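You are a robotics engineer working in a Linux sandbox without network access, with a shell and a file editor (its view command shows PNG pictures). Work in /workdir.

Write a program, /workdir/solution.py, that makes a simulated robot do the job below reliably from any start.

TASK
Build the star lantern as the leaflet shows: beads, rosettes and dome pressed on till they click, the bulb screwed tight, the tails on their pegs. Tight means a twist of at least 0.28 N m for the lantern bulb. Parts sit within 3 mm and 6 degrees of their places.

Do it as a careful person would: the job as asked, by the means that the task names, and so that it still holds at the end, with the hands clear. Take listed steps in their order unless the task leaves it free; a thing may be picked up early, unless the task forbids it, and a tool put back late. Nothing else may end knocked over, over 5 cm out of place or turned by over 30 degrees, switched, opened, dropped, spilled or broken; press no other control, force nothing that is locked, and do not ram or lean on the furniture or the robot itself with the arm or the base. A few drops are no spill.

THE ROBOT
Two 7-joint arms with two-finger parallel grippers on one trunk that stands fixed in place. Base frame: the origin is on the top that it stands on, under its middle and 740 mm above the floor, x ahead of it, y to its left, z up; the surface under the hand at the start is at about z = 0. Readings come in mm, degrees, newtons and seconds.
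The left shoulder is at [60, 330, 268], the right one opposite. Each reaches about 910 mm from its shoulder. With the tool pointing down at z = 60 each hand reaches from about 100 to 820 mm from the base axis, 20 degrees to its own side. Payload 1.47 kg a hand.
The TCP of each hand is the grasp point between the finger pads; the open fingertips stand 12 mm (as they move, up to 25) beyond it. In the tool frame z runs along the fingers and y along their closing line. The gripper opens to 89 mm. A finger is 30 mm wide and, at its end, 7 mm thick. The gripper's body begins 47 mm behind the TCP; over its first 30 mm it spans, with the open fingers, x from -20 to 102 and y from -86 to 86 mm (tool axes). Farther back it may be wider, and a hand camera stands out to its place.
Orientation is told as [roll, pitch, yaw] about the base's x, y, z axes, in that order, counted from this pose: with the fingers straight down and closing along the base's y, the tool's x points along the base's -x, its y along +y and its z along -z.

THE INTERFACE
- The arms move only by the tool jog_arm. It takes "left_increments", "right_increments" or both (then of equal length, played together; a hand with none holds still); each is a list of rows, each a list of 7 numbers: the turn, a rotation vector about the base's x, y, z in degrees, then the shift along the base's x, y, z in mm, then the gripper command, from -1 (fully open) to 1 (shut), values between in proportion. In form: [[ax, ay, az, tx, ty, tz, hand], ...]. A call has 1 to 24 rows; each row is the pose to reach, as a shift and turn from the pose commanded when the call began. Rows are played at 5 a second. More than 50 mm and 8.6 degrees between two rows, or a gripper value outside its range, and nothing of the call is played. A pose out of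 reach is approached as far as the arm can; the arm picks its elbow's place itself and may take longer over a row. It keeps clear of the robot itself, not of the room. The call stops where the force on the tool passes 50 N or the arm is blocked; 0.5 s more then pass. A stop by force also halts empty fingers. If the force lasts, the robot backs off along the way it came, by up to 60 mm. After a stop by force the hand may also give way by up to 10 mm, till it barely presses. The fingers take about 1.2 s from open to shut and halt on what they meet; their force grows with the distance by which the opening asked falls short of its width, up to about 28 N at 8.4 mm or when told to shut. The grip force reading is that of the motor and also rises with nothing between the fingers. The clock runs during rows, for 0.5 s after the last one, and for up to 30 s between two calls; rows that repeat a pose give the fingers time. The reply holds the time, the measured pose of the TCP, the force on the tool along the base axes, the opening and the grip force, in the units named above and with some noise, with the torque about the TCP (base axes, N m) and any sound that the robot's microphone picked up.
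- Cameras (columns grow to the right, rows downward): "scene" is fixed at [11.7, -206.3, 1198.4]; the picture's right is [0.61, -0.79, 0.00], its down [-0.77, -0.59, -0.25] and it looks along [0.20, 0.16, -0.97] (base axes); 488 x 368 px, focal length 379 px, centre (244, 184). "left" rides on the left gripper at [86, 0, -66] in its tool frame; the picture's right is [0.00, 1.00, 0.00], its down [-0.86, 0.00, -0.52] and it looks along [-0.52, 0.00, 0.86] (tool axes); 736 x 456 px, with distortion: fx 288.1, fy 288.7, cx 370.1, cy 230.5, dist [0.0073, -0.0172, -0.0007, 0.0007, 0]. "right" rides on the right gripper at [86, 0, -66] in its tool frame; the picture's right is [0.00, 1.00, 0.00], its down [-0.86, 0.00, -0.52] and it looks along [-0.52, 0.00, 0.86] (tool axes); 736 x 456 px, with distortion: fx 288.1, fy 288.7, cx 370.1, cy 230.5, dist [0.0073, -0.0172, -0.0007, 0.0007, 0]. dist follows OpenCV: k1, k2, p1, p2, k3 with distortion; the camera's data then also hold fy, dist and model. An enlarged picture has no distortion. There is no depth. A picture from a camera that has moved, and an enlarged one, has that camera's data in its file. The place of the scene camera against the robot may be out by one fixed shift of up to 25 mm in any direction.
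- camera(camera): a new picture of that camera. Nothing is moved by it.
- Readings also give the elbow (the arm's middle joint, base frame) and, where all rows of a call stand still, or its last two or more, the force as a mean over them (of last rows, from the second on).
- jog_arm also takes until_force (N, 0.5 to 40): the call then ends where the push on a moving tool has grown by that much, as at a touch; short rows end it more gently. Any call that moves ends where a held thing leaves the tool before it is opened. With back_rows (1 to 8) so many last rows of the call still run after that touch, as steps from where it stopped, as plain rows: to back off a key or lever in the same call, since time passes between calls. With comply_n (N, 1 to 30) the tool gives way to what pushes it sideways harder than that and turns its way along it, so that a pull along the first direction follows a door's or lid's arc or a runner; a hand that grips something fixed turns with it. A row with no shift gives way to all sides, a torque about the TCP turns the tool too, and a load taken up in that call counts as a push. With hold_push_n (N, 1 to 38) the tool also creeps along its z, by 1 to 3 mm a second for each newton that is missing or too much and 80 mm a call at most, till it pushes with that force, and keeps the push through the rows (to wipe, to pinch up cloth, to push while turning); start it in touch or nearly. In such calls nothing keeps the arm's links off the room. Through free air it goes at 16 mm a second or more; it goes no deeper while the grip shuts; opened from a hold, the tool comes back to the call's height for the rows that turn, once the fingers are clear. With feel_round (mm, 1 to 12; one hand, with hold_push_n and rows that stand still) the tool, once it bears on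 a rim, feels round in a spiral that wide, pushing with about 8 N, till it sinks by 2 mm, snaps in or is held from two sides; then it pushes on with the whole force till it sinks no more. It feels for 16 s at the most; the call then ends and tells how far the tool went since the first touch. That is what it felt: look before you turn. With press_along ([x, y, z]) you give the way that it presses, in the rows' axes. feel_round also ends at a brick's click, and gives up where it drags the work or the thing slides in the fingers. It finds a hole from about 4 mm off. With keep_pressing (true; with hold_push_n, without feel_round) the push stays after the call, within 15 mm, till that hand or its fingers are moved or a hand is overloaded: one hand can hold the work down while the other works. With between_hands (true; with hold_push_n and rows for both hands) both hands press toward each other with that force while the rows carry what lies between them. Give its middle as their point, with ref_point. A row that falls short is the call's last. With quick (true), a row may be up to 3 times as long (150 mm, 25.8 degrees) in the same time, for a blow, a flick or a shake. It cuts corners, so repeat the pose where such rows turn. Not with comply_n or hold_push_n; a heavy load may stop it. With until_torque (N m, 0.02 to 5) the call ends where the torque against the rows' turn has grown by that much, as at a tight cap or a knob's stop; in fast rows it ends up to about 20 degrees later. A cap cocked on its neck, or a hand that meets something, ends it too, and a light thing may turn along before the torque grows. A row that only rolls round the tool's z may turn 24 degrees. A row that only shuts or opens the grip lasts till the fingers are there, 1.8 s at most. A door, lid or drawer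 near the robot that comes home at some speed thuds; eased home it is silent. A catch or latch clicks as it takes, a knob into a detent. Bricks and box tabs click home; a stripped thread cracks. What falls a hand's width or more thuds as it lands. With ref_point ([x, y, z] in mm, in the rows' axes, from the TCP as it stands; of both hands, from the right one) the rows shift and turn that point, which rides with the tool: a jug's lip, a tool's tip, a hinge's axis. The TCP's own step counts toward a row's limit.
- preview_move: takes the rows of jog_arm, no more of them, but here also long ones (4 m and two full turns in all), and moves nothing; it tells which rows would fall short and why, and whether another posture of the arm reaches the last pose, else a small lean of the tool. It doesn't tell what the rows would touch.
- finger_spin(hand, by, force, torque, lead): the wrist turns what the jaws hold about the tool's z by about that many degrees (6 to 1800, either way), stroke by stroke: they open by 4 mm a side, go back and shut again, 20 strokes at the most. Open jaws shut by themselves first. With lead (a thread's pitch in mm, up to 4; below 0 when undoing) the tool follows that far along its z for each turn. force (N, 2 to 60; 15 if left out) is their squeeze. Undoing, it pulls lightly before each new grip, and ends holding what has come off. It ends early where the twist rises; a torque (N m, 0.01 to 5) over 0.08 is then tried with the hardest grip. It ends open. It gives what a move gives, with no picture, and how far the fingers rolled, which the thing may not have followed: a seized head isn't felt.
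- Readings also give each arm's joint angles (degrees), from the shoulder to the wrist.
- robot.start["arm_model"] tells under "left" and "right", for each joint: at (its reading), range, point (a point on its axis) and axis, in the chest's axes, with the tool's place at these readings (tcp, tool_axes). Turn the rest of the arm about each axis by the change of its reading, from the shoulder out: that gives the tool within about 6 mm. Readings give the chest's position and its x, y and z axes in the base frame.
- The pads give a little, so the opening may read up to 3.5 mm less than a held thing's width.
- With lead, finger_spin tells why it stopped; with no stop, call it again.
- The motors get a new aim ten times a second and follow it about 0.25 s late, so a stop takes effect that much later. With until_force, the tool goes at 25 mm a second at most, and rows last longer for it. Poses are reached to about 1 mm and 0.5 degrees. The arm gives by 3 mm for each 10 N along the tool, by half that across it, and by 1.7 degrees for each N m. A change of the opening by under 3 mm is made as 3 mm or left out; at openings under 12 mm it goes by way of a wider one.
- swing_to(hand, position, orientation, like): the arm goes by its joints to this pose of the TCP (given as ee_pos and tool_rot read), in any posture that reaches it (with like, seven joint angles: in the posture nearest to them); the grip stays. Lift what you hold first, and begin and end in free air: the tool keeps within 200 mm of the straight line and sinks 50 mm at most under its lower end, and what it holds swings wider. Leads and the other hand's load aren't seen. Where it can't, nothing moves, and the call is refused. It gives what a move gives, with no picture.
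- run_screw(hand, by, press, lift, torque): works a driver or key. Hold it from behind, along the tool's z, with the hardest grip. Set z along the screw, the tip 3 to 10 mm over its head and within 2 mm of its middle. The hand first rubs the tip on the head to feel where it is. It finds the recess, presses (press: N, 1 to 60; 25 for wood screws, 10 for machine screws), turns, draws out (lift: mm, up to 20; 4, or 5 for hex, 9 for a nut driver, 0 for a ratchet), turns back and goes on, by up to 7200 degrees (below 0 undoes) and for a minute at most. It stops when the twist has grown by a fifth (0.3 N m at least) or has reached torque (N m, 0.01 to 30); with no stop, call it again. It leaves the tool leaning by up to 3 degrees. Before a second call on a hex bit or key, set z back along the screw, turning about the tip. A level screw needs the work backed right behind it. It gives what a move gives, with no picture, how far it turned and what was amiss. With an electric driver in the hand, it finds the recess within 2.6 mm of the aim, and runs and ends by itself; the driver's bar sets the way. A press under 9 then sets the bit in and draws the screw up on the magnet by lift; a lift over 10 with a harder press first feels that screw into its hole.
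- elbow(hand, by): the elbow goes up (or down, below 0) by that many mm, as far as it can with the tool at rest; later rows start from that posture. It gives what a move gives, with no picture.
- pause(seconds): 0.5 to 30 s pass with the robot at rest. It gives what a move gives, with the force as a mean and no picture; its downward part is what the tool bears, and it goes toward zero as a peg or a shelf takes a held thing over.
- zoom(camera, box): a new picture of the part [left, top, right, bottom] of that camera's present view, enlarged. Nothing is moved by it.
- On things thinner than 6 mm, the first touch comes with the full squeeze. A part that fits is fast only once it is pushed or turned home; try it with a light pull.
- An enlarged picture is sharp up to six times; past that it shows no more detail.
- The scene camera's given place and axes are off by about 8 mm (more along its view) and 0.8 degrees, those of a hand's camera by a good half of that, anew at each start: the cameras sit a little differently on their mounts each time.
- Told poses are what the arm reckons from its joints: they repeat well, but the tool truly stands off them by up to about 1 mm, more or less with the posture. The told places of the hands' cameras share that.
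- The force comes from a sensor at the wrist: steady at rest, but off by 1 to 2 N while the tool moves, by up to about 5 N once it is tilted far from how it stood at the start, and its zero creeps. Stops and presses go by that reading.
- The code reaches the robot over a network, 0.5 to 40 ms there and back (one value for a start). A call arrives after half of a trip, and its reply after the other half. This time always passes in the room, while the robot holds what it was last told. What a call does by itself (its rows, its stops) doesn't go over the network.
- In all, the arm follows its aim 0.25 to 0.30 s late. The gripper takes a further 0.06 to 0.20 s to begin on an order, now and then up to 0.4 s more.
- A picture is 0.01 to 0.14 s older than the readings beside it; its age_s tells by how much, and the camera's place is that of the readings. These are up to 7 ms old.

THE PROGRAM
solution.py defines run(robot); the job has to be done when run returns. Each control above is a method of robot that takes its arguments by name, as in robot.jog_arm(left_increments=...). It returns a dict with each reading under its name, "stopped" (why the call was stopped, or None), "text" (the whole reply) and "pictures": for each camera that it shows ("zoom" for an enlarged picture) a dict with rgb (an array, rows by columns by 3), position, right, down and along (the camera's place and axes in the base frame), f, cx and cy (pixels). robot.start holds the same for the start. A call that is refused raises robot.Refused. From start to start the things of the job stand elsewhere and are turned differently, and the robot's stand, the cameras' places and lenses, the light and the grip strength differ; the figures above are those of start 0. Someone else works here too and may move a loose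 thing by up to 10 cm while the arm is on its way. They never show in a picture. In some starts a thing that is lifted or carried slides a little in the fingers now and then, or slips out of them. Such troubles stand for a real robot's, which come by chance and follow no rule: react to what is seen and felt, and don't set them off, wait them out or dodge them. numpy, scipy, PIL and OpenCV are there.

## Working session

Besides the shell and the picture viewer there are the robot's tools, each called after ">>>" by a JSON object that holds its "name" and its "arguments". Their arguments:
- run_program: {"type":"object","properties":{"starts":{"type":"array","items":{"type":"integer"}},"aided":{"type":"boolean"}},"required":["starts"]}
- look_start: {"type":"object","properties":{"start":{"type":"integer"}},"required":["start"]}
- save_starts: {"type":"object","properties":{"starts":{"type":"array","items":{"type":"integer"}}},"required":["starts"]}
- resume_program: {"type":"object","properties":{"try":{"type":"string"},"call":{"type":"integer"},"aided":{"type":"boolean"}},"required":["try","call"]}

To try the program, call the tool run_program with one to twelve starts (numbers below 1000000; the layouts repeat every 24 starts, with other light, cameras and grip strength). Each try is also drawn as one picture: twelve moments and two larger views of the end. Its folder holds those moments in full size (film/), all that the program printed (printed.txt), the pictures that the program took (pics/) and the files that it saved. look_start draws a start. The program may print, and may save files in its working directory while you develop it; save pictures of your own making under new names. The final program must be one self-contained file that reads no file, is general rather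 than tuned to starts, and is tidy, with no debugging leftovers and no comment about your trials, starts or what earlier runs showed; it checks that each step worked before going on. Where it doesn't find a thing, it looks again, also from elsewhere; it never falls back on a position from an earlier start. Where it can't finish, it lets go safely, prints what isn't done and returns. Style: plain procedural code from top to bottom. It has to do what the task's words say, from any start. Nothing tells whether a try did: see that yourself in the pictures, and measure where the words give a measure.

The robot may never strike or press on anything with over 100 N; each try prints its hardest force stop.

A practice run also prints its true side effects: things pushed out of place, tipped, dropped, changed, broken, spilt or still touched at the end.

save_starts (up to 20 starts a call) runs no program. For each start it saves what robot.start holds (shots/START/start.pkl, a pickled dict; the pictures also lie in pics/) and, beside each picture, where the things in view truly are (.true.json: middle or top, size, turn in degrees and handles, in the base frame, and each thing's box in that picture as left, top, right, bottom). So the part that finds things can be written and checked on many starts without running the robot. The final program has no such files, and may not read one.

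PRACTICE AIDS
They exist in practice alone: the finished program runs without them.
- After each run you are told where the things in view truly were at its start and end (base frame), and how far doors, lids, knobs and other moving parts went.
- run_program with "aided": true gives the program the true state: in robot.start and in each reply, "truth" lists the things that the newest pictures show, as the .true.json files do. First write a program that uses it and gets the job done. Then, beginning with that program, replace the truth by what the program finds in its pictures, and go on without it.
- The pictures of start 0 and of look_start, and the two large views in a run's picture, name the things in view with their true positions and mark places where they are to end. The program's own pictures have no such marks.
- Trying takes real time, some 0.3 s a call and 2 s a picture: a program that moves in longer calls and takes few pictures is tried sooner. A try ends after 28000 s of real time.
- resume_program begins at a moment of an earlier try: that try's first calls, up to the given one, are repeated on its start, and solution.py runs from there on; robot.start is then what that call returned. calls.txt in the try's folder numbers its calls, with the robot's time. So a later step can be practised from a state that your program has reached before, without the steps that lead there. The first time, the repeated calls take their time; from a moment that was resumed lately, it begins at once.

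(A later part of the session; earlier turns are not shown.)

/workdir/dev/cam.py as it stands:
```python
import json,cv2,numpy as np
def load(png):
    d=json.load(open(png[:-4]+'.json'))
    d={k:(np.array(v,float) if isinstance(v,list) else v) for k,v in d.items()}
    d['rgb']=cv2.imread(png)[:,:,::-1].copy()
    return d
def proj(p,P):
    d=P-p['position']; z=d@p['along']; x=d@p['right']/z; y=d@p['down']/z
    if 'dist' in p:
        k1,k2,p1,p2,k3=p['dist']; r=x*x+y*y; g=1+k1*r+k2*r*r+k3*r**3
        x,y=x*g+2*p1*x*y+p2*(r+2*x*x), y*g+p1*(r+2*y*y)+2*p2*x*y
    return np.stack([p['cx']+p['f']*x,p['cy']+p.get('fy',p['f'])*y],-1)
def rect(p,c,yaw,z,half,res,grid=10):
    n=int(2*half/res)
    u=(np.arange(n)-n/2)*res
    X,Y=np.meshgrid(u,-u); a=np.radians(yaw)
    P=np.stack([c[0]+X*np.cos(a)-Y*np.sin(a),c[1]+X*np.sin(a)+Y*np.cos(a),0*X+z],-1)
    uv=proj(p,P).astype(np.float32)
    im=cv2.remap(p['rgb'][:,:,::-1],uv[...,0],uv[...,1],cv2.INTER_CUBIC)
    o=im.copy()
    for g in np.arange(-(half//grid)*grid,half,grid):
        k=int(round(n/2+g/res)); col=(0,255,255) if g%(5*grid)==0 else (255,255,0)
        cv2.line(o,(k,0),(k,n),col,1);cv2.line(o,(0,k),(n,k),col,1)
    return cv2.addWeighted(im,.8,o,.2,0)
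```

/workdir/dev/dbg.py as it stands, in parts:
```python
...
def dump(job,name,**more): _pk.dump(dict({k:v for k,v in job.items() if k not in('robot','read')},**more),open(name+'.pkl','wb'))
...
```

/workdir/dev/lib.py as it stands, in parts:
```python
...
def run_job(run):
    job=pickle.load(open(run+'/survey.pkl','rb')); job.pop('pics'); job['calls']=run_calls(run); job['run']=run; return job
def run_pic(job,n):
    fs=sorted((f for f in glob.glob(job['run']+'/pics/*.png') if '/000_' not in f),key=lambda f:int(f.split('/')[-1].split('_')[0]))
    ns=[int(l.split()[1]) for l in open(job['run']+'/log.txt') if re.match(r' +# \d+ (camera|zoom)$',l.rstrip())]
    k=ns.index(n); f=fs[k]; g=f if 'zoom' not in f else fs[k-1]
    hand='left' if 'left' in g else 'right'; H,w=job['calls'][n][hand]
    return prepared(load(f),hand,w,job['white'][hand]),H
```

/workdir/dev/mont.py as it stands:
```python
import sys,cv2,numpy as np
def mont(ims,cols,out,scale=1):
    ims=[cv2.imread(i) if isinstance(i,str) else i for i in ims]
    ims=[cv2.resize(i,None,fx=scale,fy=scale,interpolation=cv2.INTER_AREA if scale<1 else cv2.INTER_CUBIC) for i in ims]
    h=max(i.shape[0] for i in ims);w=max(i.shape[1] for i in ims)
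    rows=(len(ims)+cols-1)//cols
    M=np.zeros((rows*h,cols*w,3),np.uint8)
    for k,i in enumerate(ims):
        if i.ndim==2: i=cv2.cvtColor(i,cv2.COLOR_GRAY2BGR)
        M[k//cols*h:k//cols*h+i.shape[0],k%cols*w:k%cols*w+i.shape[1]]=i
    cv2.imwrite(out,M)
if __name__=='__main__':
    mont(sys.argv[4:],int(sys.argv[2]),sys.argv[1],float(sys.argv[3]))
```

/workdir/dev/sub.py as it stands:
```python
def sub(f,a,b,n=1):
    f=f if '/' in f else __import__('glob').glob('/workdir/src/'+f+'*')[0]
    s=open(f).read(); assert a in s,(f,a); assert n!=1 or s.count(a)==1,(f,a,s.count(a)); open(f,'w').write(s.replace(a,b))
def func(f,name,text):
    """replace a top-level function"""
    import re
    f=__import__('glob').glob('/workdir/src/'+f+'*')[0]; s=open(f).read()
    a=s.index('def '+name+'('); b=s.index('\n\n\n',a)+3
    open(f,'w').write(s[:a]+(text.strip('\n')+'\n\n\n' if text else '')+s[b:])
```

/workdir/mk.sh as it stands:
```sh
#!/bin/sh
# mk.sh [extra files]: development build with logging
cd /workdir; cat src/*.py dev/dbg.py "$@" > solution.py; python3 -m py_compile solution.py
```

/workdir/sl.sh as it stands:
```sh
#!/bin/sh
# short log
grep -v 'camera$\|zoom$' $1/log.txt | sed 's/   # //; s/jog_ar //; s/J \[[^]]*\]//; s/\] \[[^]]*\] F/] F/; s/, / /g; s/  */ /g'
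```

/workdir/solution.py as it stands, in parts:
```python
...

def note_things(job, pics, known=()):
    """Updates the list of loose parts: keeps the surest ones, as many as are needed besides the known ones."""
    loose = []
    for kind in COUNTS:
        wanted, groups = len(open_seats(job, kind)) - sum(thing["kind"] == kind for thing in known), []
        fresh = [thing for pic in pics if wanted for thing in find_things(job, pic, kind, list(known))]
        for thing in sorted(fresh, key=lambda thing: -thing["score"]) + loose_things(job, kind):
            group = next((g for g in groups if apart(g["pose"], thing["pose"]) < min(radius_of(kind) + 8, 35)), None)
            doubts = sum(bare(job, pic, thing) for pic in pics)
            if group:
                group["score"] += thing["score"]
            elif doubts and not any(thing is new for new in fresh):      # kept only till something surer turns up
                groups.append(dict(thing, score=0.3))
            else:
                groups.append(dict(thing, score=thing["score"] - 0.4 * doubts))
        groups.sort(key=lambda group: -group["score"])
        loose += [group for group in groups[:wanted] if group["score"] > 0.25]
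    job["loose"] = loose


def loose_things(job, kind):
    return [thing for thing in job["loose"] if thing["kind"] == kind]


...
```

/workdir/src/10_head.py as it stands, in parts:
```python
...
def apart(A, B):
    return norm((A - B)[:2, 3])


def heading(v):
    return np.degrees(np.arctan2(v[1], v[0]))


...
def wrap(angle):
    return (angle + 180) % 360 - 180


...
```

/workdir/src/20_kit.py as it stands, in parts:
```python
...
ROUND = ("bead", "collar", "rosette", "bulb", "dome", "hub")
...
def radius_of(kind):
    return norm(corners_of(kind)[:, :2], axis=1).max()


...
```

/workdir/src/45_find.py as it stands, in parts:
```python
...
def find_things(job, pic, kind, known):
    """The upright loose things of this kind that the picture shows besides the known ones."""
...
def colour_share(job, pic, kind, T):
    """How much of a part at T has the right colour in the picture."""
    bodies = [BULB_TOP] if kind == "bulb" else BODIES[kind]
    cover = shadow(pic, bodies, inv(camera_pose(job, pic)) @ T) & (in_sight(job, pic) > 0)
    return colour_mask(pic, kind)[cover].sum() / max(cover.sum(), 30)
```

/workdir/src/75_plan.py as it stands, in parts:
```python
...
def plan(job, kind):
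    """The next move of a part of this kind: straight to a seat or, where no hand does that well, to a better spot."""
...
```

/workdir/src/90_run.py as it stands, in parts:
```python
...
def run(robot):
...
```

>>> {"name": "run_program", "arguments": {"starts": [2400,2401,2402,2403,2404,2405,2406,2421]}}

```text
start 2400: the program ran to its end; ended at 946 s after 459 calls; force stops 0; side effects: none; picture: runs/041_start2400/film.png
truly, at the start (base frame, mm): lantern frame middle [292.0, -186.0, 21.0], turned -176.0 degrees; red star point middle [293.0, 285.0, 10.0], turned 176.0 degrees; red star point middle [165.0, 95.0, 10.0], turned -32.0 degrees; red star point middle [163.0, 252.0, 10.0], turned 74.0 degrees; red star point middle [186.0, 392.0, 10.0], turned -111.0 degrees; red star point middle [346.0, 34.0, 10.0], turned 43.0 degrees; blue collar middle [422.0, 202.0, 9.0], turned -9.0 degrees; pink lantern tail middle [555.0, 305.0, 7.0], turned -52.0 degrees; pink lantern tail middle [424.0, 336.0, 7.0], turned 166.0 degrees; yellow bead middle [470.0, -463.0, 9.0], turned -60.0 degrees; green rosette middle [176.0, -474.0, 9.0], turned -47.0 degrees; yellow bead middle [315.0, -455.0, 9.0], turned 168.0 degrees; green rosette middle [300.0, -387.0, 9.0], turned 127.0 degrees; yellow bead middle [246.0, -375.0, 9.0], turned 176.0 degrees; green rosette middle [117.0, -491.0, 9.0], turned -170.0 degrees; yellow bead middle [213.0, -550.0, 9.0], turned -78.0 degrees
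truly, at the end (base frame, mm): lantern frame middle [292.0, -190.0, 21.0], turned -178.0 degrees; red star point middle [244.0, -132.0, 16.0], turned 128.0 degrees; red star point middle [368.0, -215.0, 16.0], turned -16.0 degrees; red star point middle [218.0, -220.0, 16.0], turned -160.0 degrees; red star point middle [294.0, -272.0, 16.0], turned -88.0 degrees; red star point middle [337.0, -128.0, 16.0], turned 56.0 degrees; blue collar middle [292.0, -194.0, 23.0], turned -67.0 degrees; pink lantern tail middle [206.0, -30.0, 11.0], turned 92.0 degrees; pink lantern tail middle [366.0, -25.0, 11.0], turned 92.0 degrees; yellow bead middle [350.0, -108.0, 23.0], turned -6.0 degrees; green rosette middle [199.0, -167.0, 15.0], turned 104.0 degrees; yellow bead middle [296.0, -296.0, 23.0], turned -93.0 degrees; green rosette middle [383.0, -160.0, 15.0], turned -138.0 degrees; yellow bead middle [195.0, -229.0, 23.0], turned -149.0 degrees; green rosette middle [238.0, -274.0, 15.0], turned -99.0 degrees; yellow bead middle [229.0, -112.0, 23.0], turned 110.0 degrees
The lantern is built.

start 2401: the program ran to its end; ended at 1056 s after 521 calls; force stops 0; side effects: none; picture: runs/041_start2401/film.png
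truly, at the start (base frame, mm): lantern frame middle [377.0, -106.0, 21.0], turned -88.0 degrees; red star point middle [522.0, 389.0, 10.0], turned 84.0 degrees; red star point middle [246.0, 129.0, 10.0], turned -10.0 degrees; red star point middle [642.0, 236.0, 10.0], turned -3.0 degrees; red star point middle [236.0, 444.0, 10.0], turned -113.0 degrees; red star point middle [268.0, 283.0, 10.0], turned -59.0 degrees; blue collar middle [412.0, 277.0, 9.0], turned -90.0 degrees; pink lantern tail middle [442.0, 151.0, 7.0], turned -89.0 degrees; pink lantern tail middle [392.0, 481.0, 7.0], turned 136.0 degrees; yellow bead middle [466.0, -298.0, 9.0], turned -3.0 degrees; green rosette middle [181.0, -192.0, 9.0], turned -74.0 degrees; yellow bead middle [545.0, -287.0, 9.0], turned 72.0 degrees; green rosette middle [252.0, -306.0, 9.0], turned -160.0 degrees; yellow bead middle [155.0, -296.0, 9.0], turned -22.0 degrees; green rosette middle [506.0, -383.0, 9.0], turned 170.0 degrees; yellow bead middle [287.0, -440.0, 9.0], turned 44.0 degrees
truly, at the end (base frame, mm): lantern frame middle [376.0, -110.0, 21.0], turned -88.0 degrees; red star point middle [458.0, -108.0, 16.0], turned 1.0 degrees; red star point middle [406.0, -183.0, 16.0], turned -70.0 degrees; red star point middle [402.0, -35.0, 16.0], turned 74.0 degrees; red star point middle [315.0, -65.0, 16.0], turned 145.0 degrees; red star point middle [317.0, -158.0, 16.0], turned -142.0 degrees; blue collar middle [380.0, -110.0, 23.0], turned -134.0 degrees; pink lantern tail middle [211.0, -34.0, 11.0], turned -178.0 degrees; pink lantern tail middle [216.0, -194.0, 11.0], turned -178.0 degrees; yellow bead middle [409.0, -11.0, 23.0], turned 57.0 degrees; green rosette middle [352.0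, -203.0, 15.0], turned 141.0 degrees; yellow bead middle [295.0, -51.0, 23.0], turned 85.0 degrees; green rosette middle [283.0, -112.0, 15.0], turned -69.0 degrees; yellow bead middle [483.0, -107.0, 23.0], turned -107.0 degrees; green rosette middle [460.0, -165.0, 15.0], turned -163.0 degrees; yellow bead middle [298.0, -172.0, 23.0], turned 127.0 degrees
A point has slipped out of the fingers.
A rosette has slipped out of the fingers.
The lantern is built.

start 2402: the program ran to its end; ended at 865 s after 415 calls; force stops 0; side effects: none; picture: runs/041_start2402/film.png
truly, at the start (base frame, mm): lantern frame middle [284.0, -192.0, 21.0], turned 173.0 degrees; red star point middle [384.0, 79.0, 10.0], turned -112.0 degrees; red star point middle [246.0, 180.0, 10.0], turned -44.0 degrees; red star point middle [200.0, 43.0, 10.0], turned 173.0 degrees; red star point middle [200.0, 365.0, 10.0], turned -62.0 degrees; red star point middle [501.0, 171.0, 10.0], turned -87.0 degrees; blue collar middle [372.0, 376.0, 9.0], turned 86.0 degrees; pink lantern tail middle [402.0, 219.0, 7.0], turned -47.0 degrees; pink lantern tail middle [545.0, 332.0, 7.0], turned -178.0 degrees; yellow bead middle [544.0, -481.0, 9.0], turned -164.0 degrees; green rosette middle [88.0, -485.0, 9.0], turned 179.0 degrees; yellow bead middle [264.0, -416.0, 9.0], turned 165.0 degrees; green rosette middle [321.0, -430.0, 9.0], turned -24.0 degrees; yellow bead middle [486.0, -183.0, 9.0], turned -94.0 degrees; green rosette middle [129.0, -542.0, 9.0], turned -177.0 degrees; yellow bead middle [335.0, -378.0, 9.0], turned -80.0 degrees
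truly, at the end (base frame, mm): lantern frame middle [286.0, -195.0, 21.0], turned 172.0 degrees; red star point middle [339.0, -141.0, 16.0], turned 47.0 degrees; red star point middle [274.0, -276.0, 16.0], turned -98.0 degrees; red star point middle [248.0, -129.0, 16.0], turned 118.0 degrees; red star point middle [208.0, -212.0, 16.0], turned -170.0 degrees; red star point middle [356.0, -233.0, 16.0], turned -26.0 degrees; blue collar middle [285.0, -198.0, 23.0], turned 2.0 degrees; pink lantern tail middle [228.0, -23.0, 11.0], turned 82.0 degrees; pink lantern tail middle [386.0, -44.0, 11.0], turned 83.0 degrees; yellow bead middle [356.0, -124.0, 23.0], turned -98.0 degrees; green rosette middle [218.0, -268.0, 15.0], turned -119.0 degrees; yellow bead middle [184.0, -217.0, 23.0], turned -154.0 degrees; green rosette middle [298.0, -102.0, 15.0], turned 13.0 degrees; yellow bead middle [271.0, -300.0, 23.0], turned -146.0 degrees; green rosette middle [198.0, -156.0, 15.0], turned -54.0 degrees; yellow bead middle [236.0, -107.0, 23.0], turned -36.0 degrees
The lantern is built.

start 2403: the program ran to its end; ended at 1056 s after 517 calls; force stops 0; side effects: none; picture: runs/041_start2403/film.png
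truly, at the start (base frame, mm): lantern frame middle [359.0, -225.0, 21.0], turned -90.0 degrees; red star point middle [147.0, -90.0, 10.0], turned -46.0 degrees; red star point middle [226.0, 77.0, 10.0], turned -2.0 degrees; red star point middle [389.0, 178.0, 10.0], turned -36.0 degrees; red star point middle [225.0, 344.0, 10.0], turned 68.0 degrees; red star point middle [521.0, 146.0, 10.0], turned -99.0 degrees; blue collar middle [396.0, 49.0, 9.0], turned -94.0 degrees; pink lantern tail middle [545.0, 287.0, 7.0], turned -149.0 degrees; pink lantern tail middle [392.0, 352.0, 7.0], turned -81.0 degrees; yellow bead middle [194.0, -433.0, 9.0], turned 66.0 degrees; green rosette middle [461.0, -515.0, 9.0], turned 72.0 degrees; green rosette middle [334.0, -489.0, 9.0], turned -105.0 degrees; yellow bead middle [249.0, -432.0, 9.0], turned -27.0 degrees; green rosette middle [586.0, -501.0, 9.0], turned -83.0 degrees; yellow bead middle [210.0, -515.0, 9.0], turned 79.0 degrees; green rosette middle [344.0, -548.0, 9.0], turned 98.0 degrees
truly, at the end (base frame, mm): lantern frame middle [367.0, -227.0, 21.0], turned -91.0 degrees; red star point middle [308.0, -272.0, 16.0], turned -144.0 degrees; red star point middle [450.0, -228.0, 16.0], turned -1.0 degrees; red star point middle [395.0, -153.0, 16.0], turned 71.0 degrees; red star point middle [394.0, -301.0, 16.0], turned -73.0 degrees; red star point middle [307.0, -180.0, 16.0], turned 143.0 degrees; blue collar middle [371.0, -227.0, 23.0], turned -126.0 degrees; pink lantern tail middle [205.0, -146.0, 11.0], turned 180.0 degrees; pink lantern tail middle [204.0, -306.0, 11.0], turned 179.0 degrees; yellow bead middle [287.0, -287.0, 23.0], turned 145.0 degrees; green rosette middle [449.0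, -285.0, 15.0], turned 126.0 degrees; yellow bead middle [288.0, -165.0, 23.0], turned 124.0 degrees; green rosette middle [274.0, -226.0, 15.0], turned 16.0 degrees; yellow bead middle [401.0, -325.0, 23.0], turned -71.0 degrees; green rosette middle [342.0, -134.0, 15.0], turned -24.0 degrees; yellow bead middle [404.0, -129.0, 23.0], turned -165.0 degrees
The lantern is built.

start 2404: the program ran to its end; ended at 882 s after 418 calls; force stops 0; side effects: none; picture: runs/041_start2404/film.png
truly, at the start (base frame, mm): lantern frame middle [359.0, -225.0, 21.0], turned -90.0 degrees; red star point middle [259.0, 85.0, 10.0], turned 4.0 degrees; red star point middle [189.0, 193.0, 10.0], turned -160.0 degrees; red star point middle [422.0, -1.0, 10.0], turned -40.0 degrees; red star point middle [218.0, 381.0, 10.0], turned -144.0 degrees; red star point middle [552.0, 152.0, 10.0], turned -4.0 degrees; blue collar middle [378.0, 128.0, 9.0], turned -178.0 degrees; pink lantern tail middle [520.0, 231.0, 7.0], turned 173.0 degrees; pink lantern tail middle [498.0, 344.0, 7.0], turned -65.0 degrees; yellow bead middle [506.0, -469.0, 9.0], turned 95.0 degrees; green rosette middle [280.0, -499.0, 9.0], turned 155.0 degrees; yellow bead middle [370.0, -559.0, 9.0], turned -86.0 degrees; green rosette middle [218.0, -543.0, 9.0], turned 62.0 degrees; yellow bead middle [330.0, -485.0, 9.0], turned 174.0 degrees; green rosette middle [356.0, -620.0, 9.0], turned 73.0 degrees; yellow bead middle [533.0, -556.0, 9.0], turned -36.0 degrees
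truly, at the end (base frame, mm): lantern frame middle [367.0, -214.0, 21.0], turned -90.0 degrees; red star point middle [449.0, -213.0, 16.0], turned 0.0 degrees; red star point middle [307.0, -261.0, 16.0], turned -143.0 degrees; red star point middle [306.0, -169.0, 16.0], turned 144.0 degrees; red star point middle [395.0, -288.0, 16.0], turned -72.0 degrees; blue collar middle [370.0, -215.0, 23.0], turned 152.0 degrees; pink lantern tail middle [204.0, -135.0, 11.0], turned -180.0 degrees; pink lantern tail middle [205.0, -296.0, 11.0], turned -179.0 degrees; yellow bead middle [403.0, -312.0, 23.0], turned 82.0 degrees; green rosette middle [448.0, -157.0, 15.0], turned 177.0 degrees; green rosette middle [449.0, -271.0, 15.0], turned 146.0 degrees; yellow bead middle [287.0, -275.0, 23.0], turned -165.0 degrees; green rosette middle [273.0, -215.0, 15.0], turned 57.0 degrees; yellow bead middle [473.0, -213.0, 23.0], turned -4.0 degrees; green rosette middle [340.0, -122.0, 15.0], turned -151.0 degrees; yellow bead middle [287.0, -154.0, 23.0], turned 100.0 degrees
The lantern is built.

start 2405: the program ran to its end; ended at 1132 s after 534 calls; force stops 0; side effects: none; picture: runs/041_start2405/film.png
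truly, at the start (base frame, mm): lantern frame middle [269.0, 244.0, 21.0], turned 93.0 degrees; red star point middle [312.0, 489.0, 10.0], turned 169.0 degrees; red star point middle [116.0, 584.0, 10.0], turned 161.0 degrees; red star point middle [181.0, 473.0, 10.0], turned -83.0 degrees; red star point middle [112.0, 719.0, 10.0], turned 20.0 degrees; red star point middle [475.0, 445.0, 10.0], turned -179.0 degrees; blue collar middle [513.0, 593.0, 9.0], turned -50.0 degrees; pink lantern tail middle [307.0, 628.0, 7.0], turned 66.0 degrees; pink lantern tail middle [404.0, 759.0, 7.0], turned -71.0 degrees; yellow bead middle [236.0, 60.0, 9.0], turned -131.0 degrees; yellow bead middle [524.0, 5.0, 9.0], turned 83.0 degrees; green rosette middle [461.0, -130.0, 9.0], turned 59.0 degrees; yellow bead middle [487.0, 186.0, 9.0], turned 79.0 degrees; green rosette middle [298.0, -152.0, 9.0], turned -113.0 degrees; yellow bead middle [480.0, -181.0, 9.0], turned -179.0 degrees; green rosette middle [600.0, -56.0, 9.0], turned -81.0 degrees
truly, at the end (base frame, mm): lantern frame middle [302.0, 229.0, 21.0], turned 93.0 degrees; red star point middle [221.0, 224.0, 16.0], turned -176.0 degrees; red star point middle [360.0, 279.0, 16.0], turned 39.0 degrees; red star point middle [271.0, 302.0, 16.0], turned 111.0 degrees; red star point middle [365.0, 187.0, 16.0], turned -32.0 degrees; red star point middle [279.0, 153.0, 16.0], turned -105.0 degrees; blue collar middle [299.0, 229.0, 23.0], turned -106.0 degrees; pink lantern tail middle [460.0, 319.0, 11.0], turned 4.0 degrees; pink lantern tail middle [470.0, 159.0, 11.0], turned 4.0 degrees; yellow bead middle [386.0, 174.0, 23.0], turned -71.0 degrees; green rosette middle [323.0, 323.0, 15.0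], turned -26.0 degrees; yellow bead middle [378.0, 295.0, 23.0], turned -135.0 degrees; green rosette middle [396.0, 235.0, 15.0], turned 18.0 degrees; yellow bead middle [261.0, 325.0, 23.0], turned 159.0 degrees; green rosette middle [334.0, 139.0, 15.0], turned -23.0 degrees; yellow bead middle [196.0, 223.0, 23.0], turned -69.0 degrees
A rosette has slipped out of the fingers.
The lantern is built.

start 2406: the program ran to its end; ended at 931 s after 447 calls; force stops 0; side effects: none; picture: runs/041_start2406/film.png
truly, at the start (base frame, mm): lantern frame middle [359.0, -125.0, 21.0], turned -90.0 degrees; red star point middle [266.0, 150.0, 10.0], turned -176.0 degrees; red star point middle [148.0, 163.0, 10.0], turned -78.0 degrees; red star point middle [175.0, 301.0, 10.0], turned 28.0 degrees; red star point middle [249.0, 442.0, 10.0], turned 26.0 degrees; red star point middle [428.0, 92.0, 10.0], turned 29.0 degrees; blue collar middle [413.0, 242.0, 9.0], turned -90.0 degrees; pink lantern tail middle [551.0, 312.0, 7.0], turned -112.0 degrees; pink lantern tail middle [302.0, 284.0, 7.0], turned -69.0 degrees; yellow bead middle [505.0, -338.0, 9.0], turned -15.0 degrees; yellow bead middle [672.0, -354.0, 9.0], turned 109.0 degrees; green rosette middle [608.0, -315.0, 9.0], turned -132.0 degrees; yellow bead middle [144.0, -203.0, 9.0], turned -115.0 degrees; green rosette middle [344.0, -302.0, 9.0], turned -107.0 degrees; yellow bead middle [476.0, -294.0, 9.0], turned -148.0 degrees; green rosette middle [295.0, -464.0, 9.0], turned 79.0 degrees
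truly, at the end (base frame, mm): lantern frame middle [356.0, -128.0, 21.0], turned -92.0 degrees; red star point middle [297.0, -79.0, 16.0], turned 143.0 degrees; red star point middle [295.0, -173.0, 16.0], turned -146.0 degrees; red star point middle [386.0, -54.0, 16.0], turned 71.0 degrees; red star point middle [381.0, -203.0, 16.0], turned -73.0 degrees; red star point middle [439.0, -129.0, 16.0], turned -1.0 degrees; blue collar middle [359.0, -128.0, 23.0], turned -137.0 degrees; pink lantern tail middle [196.0, -44.0, 11.0], turned 178.0 degrees; pink lantern tail middle [191.0, -204.0, 11.0], turned 178.0 degrees; yellow bead middle [278.0, -65.0, 23.0], turned -23.0 degrees; green rosette middle [440.0, -73.0, 15.0], turned -157.0 degrees; yellow bead middle [275.0, -186.0, 23.0], turned 143.0 degrees; green rosette middle [327.0, -219.0, 15.0], turned -61.0 degrees; yellow bead middle [463.0, -131.0, 23.0], turned 2.0 degrees; green rosette middle [332.0, -35.0, 15.0], turned -60.0 degrees; yellow bead middle [389.0, -227.0, 23.0], turned 151.0 degrees
The lantern is built.

start 2421: the program ran to its end; ended at 888 s after 420 calls; force stops 0; side effects: none; picture: runs/041_start2421/film.png
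truly, at the start (base frame, mm): lantern frame middle [310.0, -118.0, 21.0], turned 178.0 degrees; red star point middle [307.0, 105.0, 10.0], turned -157.0 degrees; red star point middle [297.0, 227.0, 10.0], turned 10.0 degrees; red star point middle [279.0, 352.0, 10.0], turned -3.0 degrees; red star point middle [258.0, 507.0, 10.0], turned -179.0 degrees; red star point middle [421.0, 123.0, 10.0], turned 94.0 degrees; blue collar middle [423.0, 261.0, 9.0], turned -94.0 degrees; pink lantern tail middle [598.0, 383.0, 7.0], turned -49.0 degrees; pink lantern tail middle [457.0, 435.0, 7.0], turned 129.0 degrees; yellow bead middle [483.0, -195.0, 9.0], turned 82.0 degrees; green rosette middle [204.0, -306.0, 9.0], turned -155.0 degrees; yellow bead middle [324.0, -295.0, 9.0], turned -155.0 degrees; green rosette middle [415.0, -469.0, 9.0], turned -91.0 degrees; yellow bead middle [460.0, -292.0, 9.0], turned -135.0 degrees; green rosette middle [295.0, -489.0, 9.0], turned 46.0 degrees; yellow bead middle [137.0, -436.0, 9.0], turned -105.0 degrees
truly, at the end (base frame, mm): lantern frame middle [310.0, -122.0, 21.0], turned 178.0 degrees; red star point middle [235.0, -147.0, 16.0], turned -164.0 degrees; red star point middle [383.0, -153.0, 16.0], turned -20.0 degrees; red star point middle [308.0, -204.0, 16.0], turned -92.0 degrees; red star point middle [267.0, -60.0, 16.0], turned 124.0 degrees; red star point middle [359.0, -63.0, 16.0], turned 52.0 degrees; blue collar middle [311.0, -125.0, 23.0], turned -140.0 degrees; pink lantern tail middle [397.0, 38.0, 11.0], turned 88.0 degrees; pink lantern tail middle [237.0, 44.0, 11.0], turned 88.0 degrees; yellow bead middle [374.0, -44.0, 23.0], turned 123.0 degrees; green rosette middle [250.0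, -202.0, 15.0], turned -58.0 degrees; yellow bead middle [306.0, -228.0, 23.0], turned -158.0 degrees; green rosette middle [364.0, -206.0, 15.0], turned -41.0 degrees; yellow bead middle [407.0, -161.0, 23.0], turned -167.0 degrees; green rosette middle [404.0, -99.0, 15.0], turned -178.0 degrees; yellow bead middle [211.0, -153.0, 23.0], turned 136.0 degrees
The lantern is built.
```

```bash
cd /workdir && python3 dev/rep.py runs/041_* | sed 's/\[inspect.*//' | cut -c1-800; df -h /workdir | tail -1
```

```text
041_start2400 calib.4 found20 min2.7 ..|@90 poL c3 held@101(-1.2 -.4 -3.4 t3 m.92) |@108 poL c38* .|@137 poL c54* .+++|@214 beR c3 any@242(z1 t3 .97/.86) ++.+++++|@367 buR c1 spin400 frm@382(.8 -2.0 m.97) spin484 [gap 1.11 .96] +|@419 taL c3 sit(.6 m.56 c.90) |@435 taL c4 chk(15 m.94 c.97) 
041_start2401 calib.6 found20 min2.4 |@59 poL c3 STOP@65(SLIP) any@88(z-1 t0 .97/.87) ...|@133 poL c6 chk(6 m.70 c.94) |@148 poL c79* .++|@210 beR c7 any@238(z1 t2 .97/.84) +|@252 beR c13 t7.2 <snap> |@268 beR c40* +.++|@349 roR c12 t6.5 <snap> |@366 roR c13 STOP@374(SLIP) any@399(z1 t1 .94/.68) ++|@428 buR c1 spin400 spin460 [gap .91 .97] +.|@495 taL c4 sit(.9 m.58 c.85) 
041_start2402 calib.6 found20 min3.1 .|@73 poL c3 chk(0 m.61 c.96) ..|@118 poL c54* .|@149 beR c2 t6.4 <snap> |@166 beR c3 t5.9 <snap> +++.+++++|@323 buR c1 spin400 spin482 [gap 1.09 .91] +.|@392 taR c4 
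041_start2403 calib.7 found20 min2.9 |@60 poR c3 any@90(z-0 t0 .94/.70) ....|@152 poL c16* chk(16 m.24 c.47) any@184(z-1 t2 .96/.78) |@184 poL c22* chk(0 m.49 c.90) .|@215 beR c3 t5.8 <snap> |@232 beR c3 t6.4 <snap> ++|@279 beR c30* +.++++|@388 roR c11 t8.4 <snap> |@405 buR c14* |@419 buR c1 spin400 sit(.8 m.56 c1.00) spin460 [gap 1.15 .89] |@452 doR c8 <snap> [shift tail [8. .] 31.49 6.99] .|@492 taL c13 
041_start2404 calib.8 found20 min2.2 .....+++|@186 beR c4 t6.2 <snap> +|@219 coL c3 chk(9 m.99 c.84) +++++|@316 buR c4 spin400 spin458 [gap 1.04 .96] |@352 doR c4 <snap> [shift tail [1.71 11.89] 36.4 7.73] .|@393 taL c13 
041_start2405 calib.9 found20 min2.2 |@61 poL c3 held@72(-1.6 -.1 -2.2 t2 m.94) .|@91 poL c3 any@121(z0 t0 .93/.70) |@121 poL c6 any@156(z0 t0 .93/.71) |@156 poL c74* held@166(.2 .1 -.7 t3 m.92) .|@184 poL c24* chk(0 m.00 c.00) any@209(z0 t0 .94/.84) |@209 poL c13 [shift bead [ 31.06 -13.83] 1001.1 2.2] ++|@266 beL c3 t5.8 <snap> ++.++++|@394 roL c21 STOP@400(SLIP) any@423(z2 t0 .95/.75) +|@438 buR c1 spin400 spin483 [gap 1.14 .96] +|@495 taL c3 chk(8 m.84 c.99) |@510 taL c4 
041_start2406 calib.7 found20 min2.9 ....|@120 poL c34* chk(1 m.59 c.87) held@132(-2.5 .6 -1.4 t10 m.79) .+++++.++++|@311 roR c36* +|@340 buR c20* |@355 buR c0 spin400 spin459 [gap .99 .93] +.|@423 taL c8 
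041_start2421 calib.4 found20 min2.9 .....+|@151 beR c3 t5.9 <snap> ++|@200 beR c22* +.+++++|@328 buR c0 spin400 spin471 [gap 1.16 .97] +|@379 taL c3 sit(.9 m.59 c.88) |@395 taL c4 
/dev/vda        252G   15G   67G  18% /
```

```bash
cd /workdir && show(){ ./sl.sh runs/$1 | awk -v a=$2 -v b=$3 '{ if ($1 ~ /^[0-9]+$/) n=$1; if (n>=a && n<=b) print }' | grep -v "swing_\|^frame" | cut -c1-150 | head -$4; echo ----; }; show 041_start2405 91 104 16; show 041_start2405 119 138 22;  show 041_start2405 153 157 4; show 041_start2400 213 225 12; show 041_start2400 240 243 3
```

```text
92 t194 l [323.6 287.7 190.4] F [0.3 -0.1 -0.2] Tz -0.01 w 24.0 0.0 
94 t198 l [315.5 487.8 104.6] F [0.1 -0.2 0.1] Tz -0.01 w 24.0 0.0 
check point [-0.6 -0.1 -0. 0. -0. -0.08] 0.77 0.98
96 t200 l [317.1 489.2 54.3] F [-0.1 -0.2 0.2] Tz 0.01 w 24.0 0.1 
97 t202 l {'until_force': 6} [316.2 487.9 35.3] F [0.0 0.0 -0.2] Tz -0.01 w 24.0 0.1 
98 t203 l [316.4 488.0 35.4] F [0.1 -0.1 0.2] Tz -0.01 w 0.0 21.8 
99 t205 l [316.4 488.0 35.3] F [0.1 -0.3 0.1] Tz -0.01 w 25.0 0.0 
100 t206 l [316.1 488.0 105.4] F [0.2 -0.1 0.1] Tz -0.02 w 25.0 0.0 
101 t209 l [317.1 486.8 189.7] F [0.2 0.0 0.1] Tz -0.02 w 89.0 0.0 
----
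119 t241 l [211.0 430.5 132.2] F [0.2 -0.2 -0.1] Tz 0.0 w 89.0 0.0 
anyway point [180.26 479.57 0.14] 0.37 0.93 0.7 3
PLAN point 5.57 left [479.2 445.39] lean 7.0 0 seat 1 None
122 t251 l [477.4 444.8 106.4] F [0.1 -0.1 0.1] Tz -0.01 w 25.0 0.0 
123 t252 l [477.1 444.9 106.5] F [0.3 -0.1 0.2] Tz -0.01 w 25.0 0.0 
check point [-0.93 0.22 -0. -0. -0. 0.27] 0.7 0.95
125 t253 l [478.4 445.4 55.8] F [0.0 0.0 0.3] Tz -0.01 w 25.0 0.1 
126 t255 l {'until_force': 6} [477.9 445.2 37.0] F [0.0 -0.1 0.2] Tz -0.01 w 25.0 0.1 
127 t257 l [477.9 445.2 37.0] F [-0.1 0.1 0.3] Tz -0.01 w 12.2 27.8 
128 t262 l [297.4 224.2 96.5] F [-0.1 -0.2 -0.1] Tz -0.02 w 12.2 27.7 
129 t264 l [245.8 171.4 68.6] F [0.0 -0.2 -0.1] Tz -0.01 w 12.2 28.1 
held point [-0.94 -0.58 -0.12] tilt 0.34 0.87
132 t269 l {'until_force': 4} [247.0 170.1 43.2] F [-0.2 -0.2 0.5] Tz -0.01 w 12.2 27.7 stopped in row 19: FORCE
touch [0.61 0.15 0.03]
133 t271 l [247.1 170.1 43.2] F [0.0 0.0 0.1] Tz -0.02 w 24.0 0.0 
134 t272 l [246.3 170.1 103.1] F [0.1 -0.3 0.0] Tz -0.01 w 24.0 0.1 
sits point 1 [-0.07 0.61 0. -0. -0. 0.02] 0.89 0.86
136 t275 l [238.9 140.8 190.5] F [-0.1 -0.1 0.1] Tz -0.02 w 88.3 0.0 
----
154 t311 l [210.7 419.9 132.2] F [-0.1 0.0 0.0] Tz -0.01 w 88.3 0.0 
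anyway point [180.44 479.39 0.36] 0.39 0.93 0.71 3
PLAN point 74.04 left [180.38 479.37] lean 44.0 0 seat None [461.78 446.92]
157 t319 l [277.0 391.3 190.0] F [0.0 -0.2 -0.3] Tz -0.02 w 25.3 0.0 
----
213 t425 r [390.7 -214.3 90.4] F [0.1 0.1 0.1] Tz -0.01 w 31.3 0.1 
sits bead 1 [-0.31 -0.14 0. 0. -0. 0. ] 0.98 0.88
PLAN bead 3.47 right [ 315.34 -454.87] lean 0.0 0 seat 0 None
215 t428 r [390.3 -215.2 190.4] F [-0.1 0.2 0.2] Tz -0.01 w 31.3 0.1 
217 t432 r [315.1 -454.5 97.3] F [0.0 0.0 0.1] Tz 0.0 w 31.3 0.0 
check bead [-0.06 -0.37 0. 0. -0. 0. ] 0.88 0.96
219 t433 r [315.8 -454.9 51.8] F [0.0 0.2 0.4] Tz 0.0 w 31.3 0.1 
220 t435 r {'until_force': 6} [315.0 -455.0 27.5] F [-0.1 0.2 0.5] Tz 0.0 w 31.3 0.0 
221 t436 r [315.0 -455.0 27.5] F [-0.1 0.1 0.6] Tz 0.0 w 0.0 22.4 
222 t438 r [315.0 -455.0 27.4] F [-0.3 0.1 0.6] Tz 0.0 w 32.0 0.0 
223 t440 r [314.7 -455.2 97.9] F [0.1 0.1 0.1] Tz -0.01 w 32.0 0.1 
224 t442 r [315.6 -454.8 190.2] F [-0.1 0.0 0.3] Tz -0.01 w 88.4 0.1 
----
240 t468 r [253.1 -501.7 128.5] F [-0.1 -0.1 0.2] Tz 0.0 w 88.4 0.0 
anyway bead [ 238.2 -516.86 0.61] 2.57 0.97 0.86 3
PLAN bead 3.42 right [ 237.88 -516.67] lean 0.0 0 seat 0 None
----
```

```bash
cd /workdir && ls runs/041_start2405/*.pkl && cat > dev/t54.py <<'EOF'
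exec(open('/workdir/dev/lib.py').read())
for f in ['survey','stray121','stray156','stray209']:
    job=pickle.load(open(f'/workdir/runs/041_start2405/{f}.pkl','rb'))
    print(f,[(np.round(t['pose'][:2,3]),round(heading(t['pose'][:,0])),round(t['score'],2)) for t in job['loose'] if t['kind']=='point'])
EOF
python3 dev/t54.py; grep "PLAN point\|anyway\|check point" runs/041_start2405/log.txt | cut -c1-140 | head -30
```

```text
runs/041_start2405/after_bead.pkl
runs/041_start2405/after_bulb.pkl
runs/041_start2405/after_collar.pkl
runs/041_start2405/after_dome.pkl
runs/041_start2405/after_point.pkl
runs/041_start2405/after_rosette.pkl
runs/041_start2405/after_tail.pkl
runs/041_start2405/plan156.pkl
runs/041_start2405/stray121.pkl
runs/041_start2405/stray144.pkl
runs/041_start2405/stray156.pkl
runs/041_start2405/stray209.pkl
runs/041_start2405/stray423.pkl
runs/041_start2405/survey.pkl
survey [(array([316., 490.]), 169, np.float64(5.18)), (array([479., 445.]), -180, np.float64(4.74)), (array([180., 479.]), -83, np.float64(4.0)), (array([107., 718.]), 21, np.float64(3.07)), (array([121., 583.]), 161, np.float64(2.21))]
stray121 [(array([180., 500.]), 31, np.float64(4.97)), (array([479., 445.]), -180, np.float64(4.74))]
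stray156 [(array([180., 500.]), 31, np.float64(7.97))]
stray209 []
PLAN point 2.89 left [106.51 717.75] lean 0.0 0 seat 2 None
check point [-0.28 -0.33 -0.   -0.   -0.    0.02] 0.83 0.96
PLAN point 3.3 left [121.31 582.57] lean 0.0 0 seat 3 None
check point [-0.3  -0.04 -0.   -0.   -0.   -0.04] 0.8 0.96
PLAN point 3.46 left [316.01 488.69] lean 0.0 0 seat 1 None
check point [-0.6  -0.1  -0.    0.   -0.   -0.08] 0.77 0.98
anyway point [180.26 479.57   0.14] 0.37 0.93 0.7 3
PLAN point 5.57 left [479.2  445.39] lean 7.0 0 seat 1 None
check point [-0.93  0.22 -0.   -0.   -0.    0.27] 0.7 0.95
anyway point [180.44 479.39   0.36] 0.39 0.93 0.71 3
PLAN point 74.04 left [180.38 479.37] lean 44.0 0 seat None [461.78 446.92]
check point [-0.46 -0.11 -0.    0.    0.   -0.14] 1.0 0.79
PLAN point 13.4 left [461.99 446.19] lean 14.0 0 seat 4 None
check point [ 0.03  0.02 -0.    0.    0.   -0.1 ] 0.85 0.95
PLAN point 24.28 left [179.79 500.04] lean 7.0 0 seat None [116.65  91.22]
check point [ 0.  0.  0. -0. -0.  0.] 0.0 0.0
anyway point [317.74 540.95   0.26] 0.32 0.94 0.84 3
PLAN point 13.2 left [317.79 540.92] lean 14.0 0 seat 0 None
check point [-0.02 -0.    0.   -0.   -0.    0.  ] 0.7 0.97
anyway rosette [204.17 -74.67   1.59] 0.35 0.95 0.75 3
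```

```bash
cd /workdir && sed -n 60,70p dev/lib.py | cut -c1-260; cat > dev/t55.py <<'EOF'
exec(open('/workdir/dev/lib.py').read())
from multiprocessing import Pool
cv2.setNumThreads(1)
def one(run):
    job=run_job(run); out=[]; loose=list(job['loose']); plan=None
    for n,c in job['calls'].items():
        for l in c['lines']:
            if l.startswith('check') and plan is not None:
                pic=run_pic(job,n)
                tgt=[t for t in loose if t['kind']==plan[0] and norm(t['pose'][:2,3]-plan[1])<40]
                loose=[t for t in loose if not any(t is g for g in tgt)]
                for kind in {t['kind'] for t in loose}:
                    for f in find_things(job,pic,kind,tgt):
                        for t in loose:
                            if t['kind']==kind and apart(t['pose'],f['pose'])<min(radius_of(kind)+8,35):
                                d=apart(t['pose'],f['pose']); a=0 if kind in ROUND else abs(wrap(heading(t['pose'][:,0])-heading(f['pose'][:,0])))
                                out.append((run[-4:],n,kind,round(f['score'],2),round(d,1),round(a),round(colour_share(job,pic,kind,t['pose']),2),round(colour_share(job,pic,kind,f['pose']),2)))
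            m=re.match(r'PLAN (\w+) \S+ \w+ \[(.*?)\]',l)
            if m: plan=(m.group(1),np.array(m.group(2).split(),float))
    return out
with Pool(4) as p: R=sum(p.map(one,sorted(glob.glob('/workdir/runs/041_*')+glob.glob('/workdir/runs/039_*'))),[])
pickle.dump(R,open('/workdir/dev/fresh.pkl','wb'))
print(len(R))
for lo,hi in ((0,.1),(.1,.2),(.2,.3),(.3,.4),(.4,.5),(.5,.6),(.6,2)):
    S=[r for r in R if lo<=r[3]<hi]; print(lo,hi,len(S),'off>4:',sum(r[4]>4 or r[5]>6 for r in S),'off>12:',sum(r[4]>12 or r[5]>15 for r in S))
for r in [r for r in R if r[4]>12 or r[5]>15][:40]: print(*r)
EOF
time python3 dev/t55.py
```

```text
    fs=sorted((f for f in glob.glob(job['run']+'/pics/*.png') if '/000_' not in f),key=lambda f:int(f.split('/')[-1].split('_')[0]))
    ns=[int(l.split()[1]) for l in open(job['run']+'/log.txt') if re.match(r' +# \d+ (camera|zoom)$',l.rstrip())]
    k=ns.index(n); f=fs[k]; g=f if 'zoom' not in f else fs[k-1]
    hand='left' if 'left' in g else 'right'; H,w=job['calls'][n][hand]
    return prepared(load(f),hand,w,job['white'][hand]),Hmultiprocessing.pool.RemoteTraceback: 
"""
Traceback (most recent call last):
  File "/workdir/dev/t55.py", line 13, in one
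    for f in find_things(job,pic,kind,tgt):
             ~~~~~~~~~~~^^^^^^^^^^^^^^^^^^
  File "SRC", line 531, in find_things
  File "SRC", line 393, in in_sight
  File "SRC", line 276, in finger_mask
TypeError: tuple indices must be integers or slices, not str
"""

The above exception was the direct cause of the following exception:

Traceback (most recent call last):
  File "/workdir/dev/t55.py", line 21, in <module>
    with Pool(4) as p: R=sum(p.map(one,sorted(glob.glob('/workdir/runs/041_*')+glob.glob('/workdir/runs/039_*'))),[])
                             ~~~~~^^^^^^^^^^^^^^^^^^^^^^^^^^^^^^^^^^^^^^^^^^^^^^^^^^^^^^^^^^^^^^^^^^^^^^^^^^^^^^^
TypeError: tuple indices must be integers or slices, not str

real	0m1.016s
user	0m1.039s
sys	0m0.393s
```

```bash
cd /workdir && sed -i 's/pic=run_pic(job,n)/pic=run_pic(job,n)[0]/' dev/t55.py && time python3 dev/t55.py 2>&1 | tail -50
```

```text
778
0 0.1 36 off>4: 30 off>12: 12
0.1 0.2 47 off>4: 24 off>12: 5
0.2 0.3 50 off>4: 6 off>12: 1
0.3 0.4 76 off>4: 5 off>12: 0
0.4 0.5 86 off>4: 1 off>12: 0
0.5 0.6 128 off>4: 0 off>12: 0
0.6 2 355 off>4: 0 off>12: 0
t121 300 dome 0.08 13.2 0 0.99 0.65
t123 81 point 0.08 12.3 151 0.97 0.68
t124 65 collar 0.0 12.9 0 0.96 0.6
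t124 222 tail 0.18 12.5 3 0.97 0.8
t135 93 tail 0.05 14.5 4 0.98 0.64
t138 82 collar 0.0 12.6 0 0.99 0.64
t143 80 point 0.14 11.6 144 0.96 0.82
2400 79 collar 0.0 13.2 0 0.94 0.56
2400 424 tail 0.23 15.1 3 0.94 0.78
2403 65 point 0.08 22.5 55 0.98 0.68
2403 110 point 0.1 18.9 43 0.93 0.75
2404 66 collar 0.0 12.8 0 1.0 0.67
2405 95 point 0.08 20.7 114 0.96 0.66
2405 173 collar 0.0 13.4 0 0.88 0.67
2406 79 point 0.07 14.2 14 0.91 0.72
2406 328 dome 0.12 16.0 0 0.8 0.73
2421 64 point 0.13 10.2 143 0.93 0.79
2421 219 tail 0.0 33.0 11 0.91 0.9
real	0m44.115s
user	1m22.556s
sys	0m4.034s
```

```bash
cd /workdir && python3 - <<'EOF'
exec(open('dev/sub.py').read())
import glob
f=[f for f in glob.glob('src/*.py') if 'def note_things' in open(f).read()][0]
sub(f,'''        for thing in sorted(fresh, key=lambda thing: -thing["score"]) + loose_things(job, kind):
''','''        fresh.sort(key=lambda thing: -thing["score"])
        sure = sum(thing["score"] > 0.45 for thing in fresh)        # only a good view may correct a known pose
        for thing in fresh[:sure] + loose_things(job, kind) + fresh[sure:]:
''')
EOF
./mk.sh; grep -n "def note_things" -A 22 solution.py | cut -c1-135
```

```text
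565:def note_things(job, pics, known=()):
566-    """Updates the list of loose parts: keeps the surest ones, as many as are needed besides the known ones."""
567-    loose = []
568-    for kind in COUNTS:
569-        wanted, groups = len(open_seats(job, kind)) - sum(thing["kind"] == kind for thing in known), []
570-        fresh = [thing for pic in pics if wanted for thing in find_things(job, pic, kind, list(known))]
571-        fresh.sort(key=lambda thing: -thing["score"])
572-        sure = sum(thing["score"] > 0.45 for thing in fresh)        # only a good view may correct a known pose
573-        for thing in fresh[:sure] + loose_things(job, kind) + fresh[sure:]:
574-            group = next((g for g in groups if apart(g["pose"], thing["pose"]) < min(radius_of(kind) + 8, 35)), None)
575-            doubts = sum(bare(job, pic, thing) for pic in pics)
576-            if group:
577-                group["score"] += thing["score"]
578-            elif doubts and not any(thing is new for new in fresh):      # kept only till something surer turns up
579-                groups.append(dict(thing, score=0.3))
580-            else:
581-                groups.append(dict(thing, score=thing["score"] - 0.4 * doubts))
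582-        groups.sort(key=lambda group: -group["score"])
583-        loose += [group for group in groups[:wanted] if group["score"] > 0.25]
584-    job["loose"] = loose
585-
586-
587-def loose_things(job, kind):
```

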